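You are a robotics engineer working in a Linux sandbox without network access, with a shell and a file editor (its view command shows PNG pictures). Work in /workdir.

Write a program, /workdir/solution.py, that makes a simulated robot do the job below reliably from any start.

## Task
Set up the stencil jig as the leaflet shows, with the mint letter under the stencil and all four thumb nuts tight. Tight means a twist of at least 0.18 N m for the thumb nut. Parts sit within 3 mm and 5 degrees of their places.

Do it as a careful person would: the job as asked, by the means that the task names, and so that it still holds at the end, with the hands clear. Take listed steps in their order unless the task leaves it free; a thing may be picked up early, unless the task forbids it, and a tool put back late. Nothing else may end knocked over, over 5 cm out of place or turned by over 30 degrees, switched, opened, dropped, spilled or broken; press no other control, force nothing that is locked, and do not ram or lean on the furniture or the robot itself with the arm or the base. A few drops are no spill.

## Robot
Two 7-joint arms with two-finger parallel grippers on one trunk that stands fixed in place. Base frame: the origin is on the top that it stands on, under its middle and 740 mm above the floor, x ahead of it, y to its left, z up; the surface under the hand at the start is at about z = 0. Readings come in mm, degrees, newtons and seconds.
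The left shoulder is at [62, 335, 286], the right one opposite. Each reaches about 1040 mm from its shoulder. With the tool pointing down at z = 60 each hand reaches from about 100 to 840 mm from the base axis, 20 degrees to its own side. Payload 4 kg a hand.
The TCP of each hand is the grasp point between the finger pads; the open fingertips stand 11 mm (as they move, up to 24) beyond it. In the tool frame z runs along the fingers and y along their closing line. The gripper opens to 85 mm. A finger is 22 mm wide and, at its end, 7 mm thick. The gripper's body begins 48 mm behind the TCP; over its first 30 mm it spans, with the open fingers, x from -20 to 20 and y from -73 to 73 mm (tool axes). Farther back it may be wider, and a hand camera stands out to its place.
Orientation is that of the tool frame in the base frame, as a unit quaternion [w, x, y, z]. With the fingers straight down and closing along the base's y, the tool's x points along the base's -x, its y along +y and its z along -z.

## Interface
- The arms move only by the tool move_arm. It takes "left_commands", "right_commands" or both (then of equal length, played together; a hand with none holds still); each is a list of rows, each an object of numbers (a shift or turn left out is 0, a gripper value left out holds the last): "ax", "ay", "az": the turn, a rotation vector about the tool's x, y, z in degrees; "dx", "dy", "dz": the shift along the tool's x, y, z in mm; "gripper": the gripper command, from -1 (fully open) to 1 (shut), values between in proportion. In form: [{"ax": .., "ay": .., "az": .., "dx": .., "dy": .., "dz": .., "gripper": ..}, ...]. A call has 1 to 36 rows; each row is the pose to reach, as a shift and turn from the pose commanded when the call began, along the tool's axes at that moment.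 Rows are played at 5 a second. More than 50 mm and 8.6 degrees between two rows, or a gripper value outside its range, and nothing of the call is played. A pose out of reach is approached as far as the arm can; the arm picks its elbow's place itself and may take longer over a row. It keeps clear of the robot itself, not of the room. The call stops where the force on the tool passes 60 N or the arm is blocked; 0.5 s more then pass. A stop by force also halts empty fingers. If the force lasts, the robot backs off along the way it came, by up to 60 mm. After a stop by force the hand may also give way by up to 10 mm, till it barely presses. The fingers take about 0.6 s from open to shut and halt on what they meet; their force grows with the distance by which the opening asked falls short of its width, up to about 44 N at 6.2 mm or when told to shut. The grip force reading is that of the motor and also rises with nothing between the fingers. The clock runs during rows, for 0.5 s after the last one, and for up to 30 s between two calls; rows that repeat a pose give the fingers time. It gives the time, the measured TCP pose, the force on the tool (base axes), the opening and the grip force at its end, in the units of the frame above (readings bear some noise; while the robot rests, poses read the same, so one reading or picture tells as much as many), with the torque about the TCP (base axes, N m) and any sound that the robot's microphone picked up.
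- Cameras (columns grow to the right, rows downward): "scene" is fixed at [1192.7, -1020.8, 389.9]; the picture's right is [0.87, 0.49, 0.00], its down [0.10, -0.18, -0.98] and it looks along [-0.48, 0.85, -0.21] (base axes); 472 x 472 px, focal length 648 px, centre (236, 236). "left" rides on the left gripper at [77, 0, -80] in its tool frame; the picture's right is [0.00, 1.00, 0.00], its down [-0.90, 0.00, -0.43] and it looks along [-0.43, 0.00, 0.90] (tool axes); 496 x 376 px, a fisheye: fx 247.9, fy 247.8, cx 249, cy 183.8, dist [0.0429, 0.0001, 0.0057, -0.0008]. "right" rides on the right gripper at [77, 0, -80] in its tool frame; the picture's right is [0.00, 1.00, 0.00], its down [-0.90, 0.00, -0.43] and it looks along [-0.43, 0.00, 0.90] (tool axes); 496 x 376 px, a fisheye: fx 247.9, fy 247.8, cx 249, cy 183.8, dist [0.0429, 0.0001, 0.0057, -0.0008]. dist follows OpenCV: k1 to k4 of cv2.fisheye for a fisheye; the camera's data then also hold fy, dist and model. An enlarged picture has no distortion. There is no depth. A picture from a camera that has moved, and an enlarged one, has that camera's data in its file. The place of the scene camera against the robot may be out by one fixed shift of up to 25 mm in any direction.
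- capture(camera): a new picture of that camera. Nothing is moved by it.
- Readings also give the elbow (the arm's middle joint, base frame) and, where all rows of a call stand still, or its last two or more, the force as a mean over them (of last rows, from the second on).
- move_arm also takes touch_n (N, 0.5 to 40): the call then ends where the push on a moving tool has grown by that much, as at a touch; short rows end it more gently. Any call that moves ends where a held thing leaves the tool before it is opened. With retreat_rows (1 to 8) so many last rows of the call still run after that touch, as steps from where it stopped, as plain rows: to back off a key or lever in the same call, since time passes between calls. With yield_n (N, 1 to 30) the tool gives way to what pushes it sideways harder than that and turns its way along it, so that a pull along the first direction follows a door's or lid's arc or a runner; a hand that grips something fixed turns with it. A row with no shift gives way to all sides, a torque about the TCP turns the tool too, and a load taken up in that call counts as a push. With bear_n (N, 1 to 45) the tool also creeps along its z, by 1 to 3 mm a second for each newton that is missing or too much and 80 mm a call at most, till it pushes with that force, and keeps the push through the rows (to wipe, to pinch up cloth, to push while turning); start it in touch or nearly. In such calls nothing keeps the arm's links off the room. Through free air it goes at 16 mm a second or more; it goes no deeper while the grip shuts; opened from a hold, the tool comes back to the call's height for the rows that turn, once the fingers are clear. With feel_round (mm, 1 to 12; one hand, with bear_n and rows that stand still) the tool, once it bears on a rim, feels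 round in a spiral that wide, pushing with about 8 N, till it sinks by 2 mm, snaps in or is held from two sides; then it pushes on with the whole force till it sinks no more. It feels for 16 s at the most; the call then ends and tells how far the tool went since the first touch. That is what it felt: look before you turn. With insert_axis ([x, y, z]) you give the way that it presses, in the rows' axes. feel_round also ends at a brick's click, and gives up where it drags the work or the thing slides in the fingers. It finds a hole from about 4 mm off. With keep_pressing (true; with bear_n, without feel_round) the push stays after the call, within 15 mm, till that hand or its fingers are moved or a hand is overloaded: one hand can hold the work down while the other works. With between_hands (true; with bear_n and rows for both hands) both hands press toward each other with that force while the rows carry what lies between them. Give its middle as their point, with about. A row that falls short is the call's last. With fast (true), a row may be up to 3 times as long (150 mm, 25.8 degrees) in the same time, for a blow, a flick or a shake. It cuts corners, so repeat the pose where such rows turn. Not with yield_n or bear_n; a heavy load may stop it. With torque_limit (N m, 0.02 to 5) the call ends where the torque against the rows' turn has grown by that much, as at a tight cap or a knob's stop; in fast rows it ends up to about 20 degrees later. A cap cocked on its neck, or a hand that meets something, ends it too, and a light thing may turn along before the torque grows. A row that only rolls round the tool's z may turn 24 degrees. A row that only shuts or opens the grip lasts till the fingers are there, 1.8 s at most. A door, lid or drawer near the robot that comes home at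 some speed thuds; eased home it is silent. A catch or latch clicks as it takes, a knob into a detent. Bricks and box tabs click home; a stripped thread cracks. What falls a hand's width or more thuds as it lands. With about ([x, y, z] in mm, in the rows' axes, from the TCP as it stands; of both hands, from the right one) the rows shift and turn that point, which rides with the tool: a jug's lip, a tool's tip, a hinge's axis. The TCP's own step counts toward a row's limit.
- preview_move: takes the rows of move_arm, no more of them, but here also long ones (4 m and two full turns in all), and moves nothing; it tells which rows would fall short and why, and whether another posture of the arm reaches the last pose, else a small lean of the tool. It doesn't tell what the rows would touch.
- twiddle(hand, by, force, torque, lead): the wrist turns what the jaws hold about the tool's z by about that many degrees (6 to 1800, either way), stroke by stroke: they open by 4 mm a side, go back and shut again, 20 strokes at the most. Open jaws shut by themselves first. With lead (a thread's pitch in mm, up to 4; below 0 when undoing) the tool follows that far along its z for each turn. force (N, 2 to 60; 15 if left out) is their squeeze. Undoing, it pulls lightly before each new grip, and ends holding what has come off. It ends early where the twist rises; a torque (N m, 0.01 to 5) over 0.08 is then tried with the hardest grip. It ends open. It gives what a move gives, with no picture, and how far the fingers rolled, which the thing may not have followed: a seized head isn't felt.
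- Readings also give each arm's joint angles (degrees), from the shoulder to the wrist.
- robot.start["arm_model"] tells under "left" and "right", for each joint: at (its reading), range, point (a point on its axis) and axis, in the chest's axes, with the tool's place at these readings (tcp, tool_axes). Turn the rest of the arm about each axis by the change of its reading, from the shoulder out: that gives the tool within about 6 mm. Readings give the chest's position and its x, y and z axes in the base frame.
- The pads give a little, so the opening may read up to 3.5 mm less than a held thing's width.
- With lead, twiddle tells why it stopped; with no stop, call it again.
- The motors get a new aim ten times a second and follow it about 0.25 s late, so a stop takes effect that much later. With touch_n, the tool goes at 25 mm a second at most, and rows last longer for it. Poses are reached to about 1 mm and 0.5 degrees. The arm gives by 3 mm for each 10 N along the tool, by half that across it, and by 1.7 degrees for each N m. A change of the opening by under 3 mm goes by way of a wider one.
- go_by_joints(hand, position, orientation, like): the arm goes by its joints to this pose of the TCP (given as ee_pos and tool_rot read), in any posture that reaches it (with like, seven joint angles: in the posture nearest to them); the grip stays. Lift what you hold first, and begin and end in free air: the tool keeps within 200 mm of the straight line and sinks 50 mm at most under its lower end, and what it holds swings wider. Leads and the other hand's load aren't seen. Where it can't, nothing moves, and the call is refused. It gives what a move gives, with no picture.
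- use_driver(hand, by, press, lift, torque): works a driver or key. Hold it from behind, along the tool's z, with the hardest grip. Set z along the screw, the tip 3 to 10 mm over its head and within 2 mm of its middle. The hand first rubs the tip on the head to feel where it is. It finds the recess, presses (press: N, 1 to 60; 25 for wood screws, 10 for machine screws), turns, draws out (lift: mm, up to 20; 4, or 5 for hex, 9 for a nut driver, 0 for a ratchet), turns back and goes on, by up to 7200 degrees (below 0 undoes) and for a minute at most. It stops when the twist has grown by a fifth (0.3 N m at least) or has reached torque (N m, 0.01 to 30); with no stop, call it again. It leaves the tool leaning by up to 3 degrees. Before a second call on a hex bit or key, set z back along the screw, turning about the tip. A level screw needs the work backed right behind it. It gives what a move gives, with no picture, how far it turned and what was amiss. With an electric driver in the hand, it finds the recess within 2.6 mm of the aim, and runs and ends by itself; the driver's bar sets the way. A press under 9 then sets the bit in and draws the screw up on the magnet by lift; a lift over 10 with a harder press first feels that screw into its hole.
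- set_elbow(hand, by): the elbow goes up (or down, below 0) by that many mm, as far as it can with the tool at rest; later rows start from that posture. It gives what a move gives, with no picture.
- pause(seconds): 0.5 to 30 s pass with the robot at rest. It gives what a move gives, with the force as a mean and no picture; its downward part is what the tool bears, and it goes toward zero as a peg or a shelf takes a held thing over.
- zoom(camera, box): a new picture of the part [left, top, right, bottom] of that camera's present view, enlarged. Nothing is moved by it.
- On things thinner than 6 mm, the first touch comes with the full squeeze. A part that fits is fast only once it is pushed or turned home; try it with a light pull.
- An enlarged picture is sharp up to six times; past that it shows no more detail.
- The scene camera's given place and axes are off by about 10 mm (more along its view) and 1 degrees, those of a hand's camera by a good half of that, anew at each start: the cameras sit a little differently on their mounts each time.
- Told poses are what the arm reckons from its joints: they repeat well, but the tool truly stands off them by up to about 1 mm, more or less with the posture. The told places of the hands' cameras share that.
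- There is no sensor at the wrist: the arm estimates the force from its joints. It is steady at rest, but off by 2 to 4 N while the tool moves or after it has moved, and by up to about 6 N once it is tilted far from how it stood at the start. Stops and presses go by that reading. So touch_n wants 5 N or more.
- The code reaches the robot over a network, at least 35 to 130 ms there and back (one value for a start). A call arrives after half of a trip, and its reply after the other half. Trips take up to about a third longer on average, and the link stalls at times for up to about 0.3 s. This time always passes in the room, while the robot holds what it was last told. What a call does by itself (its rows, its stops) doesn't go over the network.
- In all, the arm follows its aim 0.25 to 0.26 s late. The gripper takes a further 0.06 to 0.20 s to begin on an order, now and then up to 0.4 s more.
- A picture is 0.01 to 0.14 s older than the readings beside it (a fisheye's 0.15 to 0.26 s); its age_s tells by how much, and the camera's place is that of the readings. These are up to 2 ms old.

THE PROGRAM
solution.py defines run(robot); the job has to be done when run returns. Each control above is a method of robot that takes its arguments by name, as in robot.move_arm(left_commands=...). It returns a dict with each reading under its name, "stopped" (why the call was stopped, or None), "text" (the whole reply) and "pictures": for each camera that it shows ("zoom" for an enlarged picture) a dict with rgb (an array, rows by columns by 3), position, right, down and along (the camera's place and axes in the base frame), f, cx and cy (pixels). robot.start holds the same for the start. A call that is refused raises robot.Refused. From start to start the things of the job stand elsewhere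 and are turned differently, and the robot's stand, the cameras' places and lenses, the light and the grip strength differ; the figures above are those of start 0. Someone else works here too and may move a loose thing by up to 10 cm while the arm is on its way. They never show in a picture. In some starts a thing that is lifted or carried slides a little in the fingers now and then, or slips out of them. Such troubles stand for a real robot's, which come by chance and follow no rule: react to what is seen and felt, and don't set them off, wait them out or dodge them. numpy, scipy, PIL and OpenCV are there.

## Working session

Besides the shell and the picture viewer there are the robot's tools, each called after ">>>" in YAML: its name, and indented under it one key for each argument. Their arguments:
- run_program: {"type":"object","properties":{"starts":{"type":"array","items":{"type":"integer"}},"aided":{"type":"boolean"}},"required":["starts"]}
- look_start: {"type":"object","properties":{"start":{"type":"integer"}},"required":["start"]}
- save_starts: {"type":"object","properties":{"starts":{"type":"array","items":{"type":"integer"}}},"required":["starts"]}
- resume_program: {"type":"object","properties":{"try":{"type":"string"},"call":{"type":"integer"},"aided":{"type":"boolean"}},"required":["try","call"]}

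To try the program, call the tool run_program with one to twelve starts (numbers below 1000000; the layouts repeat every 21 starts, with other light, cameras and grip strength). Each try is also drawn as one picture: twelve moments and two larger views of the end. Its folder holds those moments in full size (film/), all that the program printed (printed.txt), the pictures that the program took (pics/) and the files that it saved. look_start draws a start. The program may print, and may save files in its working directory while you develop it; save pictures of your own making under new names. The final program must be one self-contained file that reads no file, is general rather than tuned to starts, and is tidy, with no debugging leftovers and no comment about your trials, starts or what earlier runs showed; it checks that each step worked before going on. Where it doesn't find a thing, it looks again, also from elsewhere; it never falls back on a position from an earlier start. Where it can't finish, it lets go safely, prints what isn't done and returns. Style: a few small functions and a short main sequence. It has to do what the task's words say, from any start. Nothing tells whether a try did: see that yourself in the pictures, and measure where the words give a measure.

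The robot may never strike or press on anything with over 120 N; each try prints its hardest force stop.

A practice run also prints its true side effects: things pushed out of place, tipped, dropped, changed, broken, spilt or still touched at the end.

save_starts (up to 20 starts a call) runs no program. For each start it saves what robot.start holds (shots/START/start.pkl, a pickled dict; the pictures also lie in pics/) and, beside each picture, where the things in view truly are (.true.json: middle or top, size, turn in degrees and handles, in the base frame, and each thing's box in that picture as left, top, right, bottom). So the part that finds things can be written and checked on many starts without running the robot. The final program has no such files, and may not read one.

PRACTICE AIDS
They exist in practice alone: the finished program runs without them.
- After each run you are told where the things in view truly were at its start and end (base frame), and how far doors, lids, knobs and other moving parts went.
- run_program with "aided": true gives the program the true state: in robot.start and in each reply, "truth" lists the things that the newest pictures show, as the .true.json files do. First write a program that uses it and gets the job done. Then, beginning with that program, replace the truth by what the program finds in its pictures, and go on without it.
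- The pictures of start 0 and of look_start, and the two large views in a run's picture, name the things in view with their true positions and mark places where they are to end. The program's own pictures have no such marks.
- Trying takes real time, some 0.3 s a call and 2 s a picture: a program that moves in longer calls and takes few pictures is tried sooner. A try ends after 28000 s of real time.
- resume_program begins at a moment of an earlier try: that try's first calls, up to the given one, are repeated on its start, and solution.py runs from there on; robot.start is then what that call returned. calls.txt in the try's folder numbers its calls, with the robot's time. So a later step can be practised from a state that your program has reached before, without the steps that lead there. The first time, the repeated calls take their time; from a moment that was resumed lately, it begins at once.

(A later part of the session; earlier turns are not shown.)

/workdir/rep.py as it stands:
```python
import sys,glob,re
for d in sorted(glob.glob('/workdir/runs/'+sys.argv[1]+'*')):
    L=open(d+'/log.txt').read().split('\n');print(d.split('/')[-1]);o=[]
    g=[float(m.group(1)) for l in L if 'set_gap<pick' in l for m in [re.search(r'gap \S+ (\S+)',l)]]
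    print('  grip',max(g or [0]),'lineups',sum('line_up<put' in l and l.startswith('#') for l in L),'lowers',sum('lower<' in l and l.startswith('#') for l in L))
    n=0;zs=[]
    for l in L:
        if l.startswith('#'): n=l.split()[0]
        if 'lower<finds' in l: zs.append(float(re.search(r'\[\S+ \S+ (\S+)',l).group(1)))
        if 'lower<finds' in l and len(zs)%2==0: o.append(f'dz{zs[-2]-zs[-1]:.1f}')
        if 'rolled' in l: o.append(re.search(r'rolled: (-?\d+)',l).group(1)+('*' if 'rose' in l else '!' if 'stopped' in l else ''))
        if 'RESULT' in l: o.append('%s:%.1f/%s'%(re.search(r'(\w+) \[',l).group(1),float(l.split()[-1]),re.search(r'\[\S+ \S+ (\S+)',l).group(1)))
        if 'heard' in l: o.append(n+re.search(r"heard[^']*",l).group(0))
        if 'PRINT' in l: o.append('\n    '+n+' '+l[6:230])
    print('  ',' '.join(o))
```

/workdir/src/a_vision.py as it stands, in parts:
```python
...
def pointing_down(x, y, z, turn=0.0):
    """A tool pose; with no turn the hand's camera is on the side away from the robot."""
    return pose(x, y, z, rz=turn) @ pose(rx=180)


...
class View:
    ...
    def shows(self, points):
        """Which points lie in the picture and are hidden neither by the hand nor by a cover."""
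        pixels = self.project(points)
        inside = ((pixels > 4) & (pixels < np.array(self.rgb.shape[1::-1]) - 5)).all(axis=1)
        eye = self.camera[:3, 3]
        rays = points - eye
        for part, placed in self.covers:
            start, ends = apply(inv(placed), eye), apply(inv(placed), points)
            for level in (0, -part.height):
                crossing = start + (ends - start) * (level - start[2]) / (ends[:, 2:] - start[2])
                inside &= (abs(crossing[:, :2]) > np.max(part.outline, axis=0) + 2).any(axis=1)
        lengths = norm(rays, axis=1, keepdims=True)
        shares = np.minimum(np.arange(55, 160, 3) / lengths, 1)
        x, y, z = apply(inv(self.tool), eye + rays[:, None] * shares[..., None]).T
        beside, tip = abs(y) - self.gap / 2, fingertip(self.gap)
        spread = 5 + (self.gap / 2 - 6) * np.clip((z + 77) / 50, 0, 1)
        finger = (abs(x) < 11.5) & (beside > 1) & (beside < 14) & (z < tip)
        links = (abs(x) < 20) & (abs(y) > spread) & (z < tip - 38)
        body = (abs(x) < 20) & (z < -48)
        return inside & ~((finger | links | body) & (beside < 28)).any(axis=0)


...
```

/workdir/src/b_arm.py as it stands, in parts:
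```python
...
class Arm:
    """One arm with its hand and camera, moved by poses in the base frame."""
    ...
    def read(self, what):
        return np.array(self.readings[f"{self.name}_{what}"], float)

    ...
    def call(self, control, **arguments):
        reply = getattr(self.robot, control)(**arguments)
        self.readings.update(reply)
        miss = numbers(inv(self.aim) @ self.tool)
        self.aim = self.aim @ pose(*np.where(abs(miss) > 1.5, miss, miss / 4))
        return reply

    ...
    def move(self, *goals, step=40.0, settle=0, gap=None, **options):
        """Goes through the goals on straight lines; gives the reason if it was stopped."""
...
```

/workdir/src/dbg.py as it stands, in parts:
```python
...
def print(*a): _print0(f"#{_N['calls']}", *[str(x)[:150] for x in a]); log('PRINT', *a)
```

View /workdir/v/a.png

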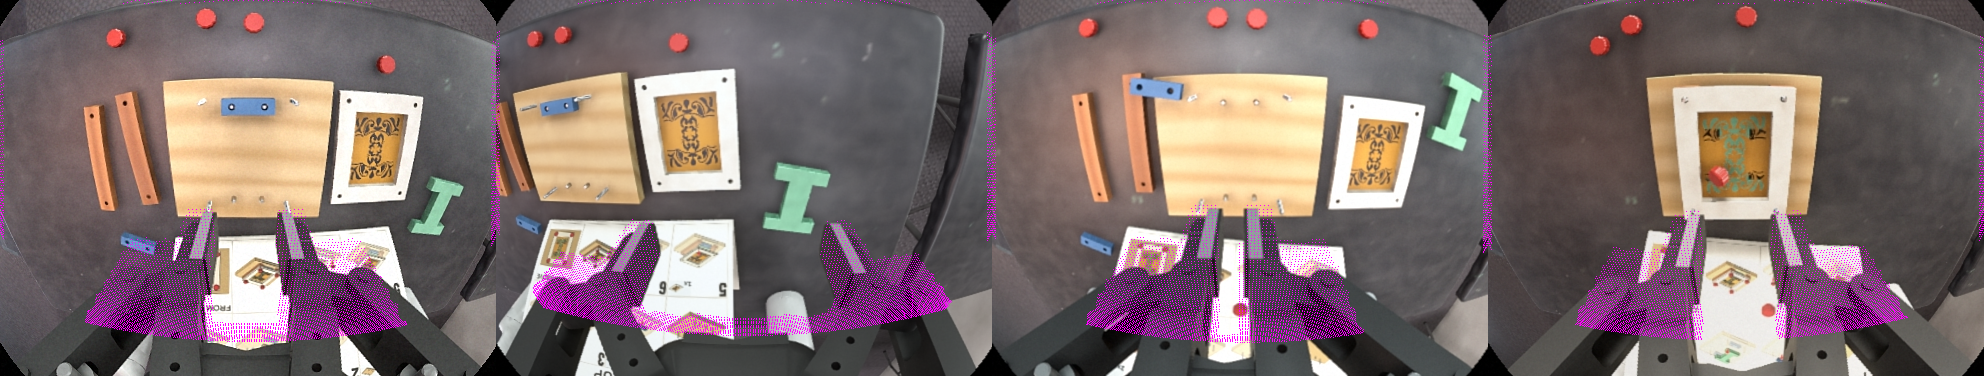

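```bash
cd /workdir && export OMP_NUM_THREADS=1 OPENBLAS_NUM_THREADS=1; python3 - <<'E'
s=open('src/a_vision.py').read()
s=s.replace("links = (abs(x) < 20) & (abs(y) > spread) & (z < tip - 38)","links = (abs(x) < 18) & (abs(y) > spread) & (z < tip - 41)")
s=s.replace("(beside < 28)","(beside < 26)")
open('src/a_vision.py','w').write(s)
E
grep -c "out of reach" runs/01[345]*/log.txt; grep -h "fit thumb nut inspect<line_up" runs/014_start{3,10}/log.txt | cut -c34-140 | head -30
```

```text
runs/013_start2/log.txt:0
runs/013_start3/log.txt:0
runs/013_start6/log.txt:0
runs/013_start7/log.txt:0
runs/014_start10/log.txt:0
runs/014_start11/log.txt:0
runs/014_start12/log.txt:0
runs/014_start3/log.txt:0
runs/014_start6/log.txt:0
runs/014_start8/log.txt:0
runs/015_start13/log.txt:7
runs/015_start15/log.txt:2
runs/015_start16/log.txt:0
runs/015_start18/log.txt:0
runs/015_start19/log.txt:20
runs/015_start20/log.txt:0
 [186, 187] [382.23 28.9 108.23 -0.49 0.67 0.12] d [1.12 -0.84 1.33 -0.72 0.67 0] 0.8
 [189, 190] [380.87 29.78 88.7 -0.18 0.37 0] d [0.1 0.11 0.07 -0.38 0.16 0] 0.8
 [217, 218] [540.76 -92.27 106.89 -0.57 0.38 0] d [0.59 -0.38 0.59 -0.69 0.38 0] 0.82
 [220, 221] [539.92 -92.08 88.42 -0.42 0.05 -0.11] d [-0.08 -0.18 0.14 -0.42 0.02 0] 0.83
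 [248, 249] [381 -92.74 106.31 -0.85 0.5 -0] d [0.96 -1.3 1.11 -0.85 0.5 0] 0.79
 [251, 252] [380.32 -92.25 87.45 -0.27 0.04 -0] d [-0.03 -0.11 -0.55 -0.33 -0 -0] 0.8
 [254, 255] [380.52 -92.03 87.85 -0.62 0.09 -0] d [0.01 0.02 -0.1 -0.36 0.05 -0] 0.79
 [283, 284] [541.98 29.66 107.24 -0.46 -0.07 0] d [0.43 -0.38 0.74 -0.46 -0.07 0] 0.82
 [286, 287] [538.77 31.05 88.02 -0.31 -0.12 0] d [-0.3 -0.07 0.09 -0.3 -0.16 -0] 0.82
 [171, 172] [381.11 31.39 107.12 0.56 -0.64 0] d [0.35 0.06 0.92 0.56 -0.64 0] 0.81
 [174, 175] [380.49 31.61 88.63 0.37 -0.45 0] d [0.04 0.1 0.51 0.39 -0.28 -0] 0.82
 [177, 178] [380.29 31.3 87.92 0.14 -0.17 0] d [0.04 -0.16 -0.31 0.23 -0.06 0] 0.81
 [205, 206] [541.02 -89.25 106.72 0.34 -0.41 -0] d [0.26 0.71 0.42 0.34 -0.41 -0] 0.87
 [208, 209] [539.93 -90.46 88.31 0.18 -0.18 0] d [0.46 -0.16 0.59 0.3 -0.11 0] 0.85
 [211, 212] [538.54 -90.29 87.66 0.07 0.18 0] d [-0.45 -0.08 -0.15 0.23 0.02 -0] 0.84
 [214, 215] [539.66 -90.59 87.85 0.18 0.2 -0] d [-0.08 -0.2 0.19 0.11 0.02 0] 0.85
 [242, 243] [381.36 -91.42 107 -0.18 -0.74 0] d [0.47 -0.19 0.7 -0.18 -0.74 0] 0.82
 [245, 246] [379.93 -91.3 88.08 -0.03 -0.5 -0] d [-0.18 -0.12 0.39 -0.19 -0.1 -0] 0.82
 [248, 249] [380.14 -90.31 87.62 -0.17 0.22 -0] d [0.39 0.19 -0.15 -0.15 0.04 -0] 0.83
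 [277, 278] [541.34 29.92 106.35 0.07 -0.69 -0] d [0.82 -0.92 0.85 0.07 -0.69 0] 0.84
 [280, 281] [539.59 29.07 87.57 0.04 -0.02 0] d [-0.07 -0.25 0.33 -0.04 -0.02 -0] 0.85
```

```bash
cd /workdir && cat > src/x6.py <<'E'
def run(robot):
    readings = dict(robot.start)
    arm = Arm(robot, 'right', readings)
    print(readings['right_joint angles'], readings['right_elbow'])
    for k in range(2):
        try:
            r = arm.call('set_elbow', hand='right', by=300)
            print(r['right_joint angles'], r['right_elbow'], r['stopped'], r['t'])
        except robot.Refused as e: print('refused', e)
    print(arm.move(pointing_down(500, 0, 290)), readings['right_joint angles'], readings['right_elbow'], readings['right_ee_pos'])
    for k in range(2):
        try:
            r = arm.call('set_elbow', hand='right', by=300)
            print(r['right_joint angles'], r['right_elbow'], r['stopped'], r['t'])
        except robot.Refused as e: print('refused', e)
E
cat src/a_vision.py src/b_arm.py src/c_job.py src/dbg.py src/x6.py > solution.py; sed -n 340,346p runs/015_start19/calls.txt | cut -c1-150
```

```text
340 556.4 s capture
341 558.2 s move_arm
342 558.3 s capture
343 559.9 s move_arm
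344 560.0 s capture
345 564.8 s move_arm
346 564.8 s capture
```

>>> resume_program:
  try: "015_start19"
  call: 369

```text
start 19: the program ran to its end; ended at 595 s after 5 calls; force stops 0; side effects: none; picture: runs/016_start19/film.png
truly, at the start (base frame, mm): stencil jig middle [460.0, 70.0, 33.0], turned 90.0 degrees; side rail middle [464.0, 232.0, 9.0], turned 87.0 degrees; end stop middle [499.0, 436.0, 8.0], turned 53.0 degrees; side rail middle [533.0, 331.0, 9.0], turned 93.0 degrees; end stop middle [362.0, 386.0, 8.0], turned 127.0 degrees; small serif letter middle [426.0, -333.0, 9.0], turned 118.0 degrees; stencil frame middle [466.0, -155.0, 7.0], turned 96.0 degrees; thumb nut middle [646.0, -141.0, 10.0], turned 53.0 degrees; thumb nut middle [649.0, 54.0, 10.0], turned 109.0 degrees; thumb nut middle [648.0, 213.0, 10.0], turned 106.0 degrees; thumb nut middle [626.0, 264.0, 10.0], turned 96.0 degrees; leaflet middle [181.0, 35.0, 133.0], turned 83.0 degrees
truly, at the end (base frame, mm): 
#0 [60.3, 66.8, 21.3, 23.0, -1.4, 118.1, -55.6] [256.9, 4.0, 449.1]
#1 [60.3, 66.8, 21.3, 23.0, -1.4, 118.1, -55.6] [256.9, 4.0, 449.1] None 590.5
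#2 [60.3, 66.8, 21.3, 23.0, -1.4, 118.1, -55.6] [256.9, 4.0, 449.1] None 591.3
#3 None [44.1, 34.6, 14.7, 62.1, -8.7, 84.3, -30.7] [236.1, -167.1, 631.1] [500.1, 1.3, 289.6]
#4 [44.1, 34.6, 14.9, 62.0, -8.6, 84.4, -30.8] [236.1, -167.1, 631.1] None 593.9
#5 [44.1, 34.6, 14.9, 62.0, -8.6, 84.4, -30.8] [236.1, -167.1, 631.1] None 594.8
```

```bash
cd /workdir && python3 rep.py 014 | cut -c1-420; python3 rep.py 013 | cut -c1-300
```

```text
014_start10
  grip 34.2 lineups 19 lowers 14
   stop:0.5/-1.01 stop:0.3/-0.62 letter:0.5/-1.09 rail:0.3/0.14 rail:0.6/-0.13 frame:1.1/-0.21 dz2.3 810 810 533* 17* 30* nut:0.8/2.1 dz1.7 810 810 543* 1* 60 nut:0.7/-1.15 dz2.1 810 810 552* 21* 1* nut:0.7/1.79 dz2.0 810 810 542* 11* 60 nut:0.1/0.01
014_start11
  grip 33.4 lineups 9 lowers 8
   stop:0.5/0.49 stop:0.3/0.4 letter:0.7/-0.92 rail:0.5/0.11 rail:0.5/0.24 frame:0.5/-0.1 dz2.0 810 810 533* 17* 21* nut:0.4/1.15 
    #186 the thumb nut is no longer where it was; trying again 
    #190 the thumb nut is no longer where it was; trying again 
    #194 the thumb nut is no longer where it was; trying again 
    #198 the thumb nut is no longer where it was; trying again 
    #208 the thumb nut is not where it should be; trying again 
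    #213 Giving up: the thumb nut could not be put in its place. 
    #213 Not done: thumb nut, thumb nut, thumb nut
014_start12
  grip 25.3 lineups 15 lowers 14
   stop:0.9/-0.55 stop:0.4/-0.11 letter:0.7/-0.56 rail:1.0/-0.5 rail:0.6/-0.58 frame:0.9/-0.12 dz2.6 810 810 533* 60 60 nut:1.2/2.27 dz1.9 810 810 543* 60 60 nut:0.4/-1.55 dz2.0 810 810 546* 60 60 nut:1.1/1.99 dz2.1 810 810 542* 60 60 nut:0.4/-0.89
014_start3
  grip 39.1 lineups 19 lowers 14
   stop:0.5/0.49 stop:0.6/0.16 letter:0.6/-0.8 rail:1.2/0.32 rail:0.6/-0.05 frame:0.8/0.64 
    #175 the thumb nut is no longer where it was; trying again dz2.3 810 810 533* 1* 1* nut:0.6/1.19 dz2.0 810 810 543* 41* 1* nut:0.4/-0.54 dz2.2 810 810 553* 11* 21* nut:0.1/0.32 dz2.1 810 810 542* 36* 60 nut:0.1/-0.4
014_start6
  grip 28.1 lineups 0 lowers 0
   
    #38 the end stop is not where it should be; trying again 
    #41 Giving up: the left arm was stopped in row 1 (left hand): the held thing left the tool; the commanded pose is now the measured one. 
    #41 Not done: end stop, end stop, letter, side rail, side rail, stencil frame, thumb nut, thumb nut, thumb nut, thumb nut
014_start8
  grip 25.0 lineups 14 lowers 14
   stop:0.6/-0.15 stop:0.6/-0.16 letter:0.5/-0.98 rail:1.5/-0.41 rail:1.0/-0.57 frame:0.4/0.44 dz2.5 810 810 533* 60 60 nut:1.1/1.96 dz2.6 810 810 543* 60 60 nut:0.5/-1.38 dz1.9 810 810 546* 60 60 nut:0.5/1.31 dz2.2 810 810 542* 22* 60 nut:0.2/-0.77
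013_start2
  grip 33.0 lineups 12 lowers 8
   stop:0.8/-0.25 stop:0.8/-0.19 
    #75 the letter is no longer where it was; trying again letter:0.6/-1.5 rail:1.1/-0.14 rail:1.2/0.05 frame:0.7/-0.45 dz2.3 810 810 559* 1* 1* nut:0.2/-0.27
013_start3
  grip 39.2 lineups 29 lowers 9
   stop:0.7/0.26 stop:0.6/0.26 letter:0.3/-0.4 rail:0.6/-0.07 rail:0.9/0.49 
    #148 the jig is not where it was; trying again 
    #162 the jig is not where it was; trying again 
    #214 the stencil frame doesn't line up; trying again 
    #228 the jig is not where it was; trying again 
    #280 the stencil frame doesn't line up; trying again 
    #283 Giving up: the stencil frame could not be put in its place. 
    #283 Not done: stencil frame, thumb nut
013_start6
  grip 0 lineups 0 lowers 0
   
    #15 Giving up: the right camera's views of the jig don't agree. 
    #15 Not done: end stop, end stop, letter, side rail, side rail, stencil frame, thumb nut
013_start7
  grip 42.1 lineups 15 lowers 8
   stop:0.8/0.08 stop:0.4/-0.11 letter:1.1/-0.77 rail:0.6/-0.14 rail:0.6/-0.26 
    #147 the right arm was stopped in row 10 (right hand): the held thing left the tool; the commanded pose is now the measured one; trying again frame:0.5/-0.6 dz2.2 810 810 533* 17* 1* nut:0.4/0.4
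```

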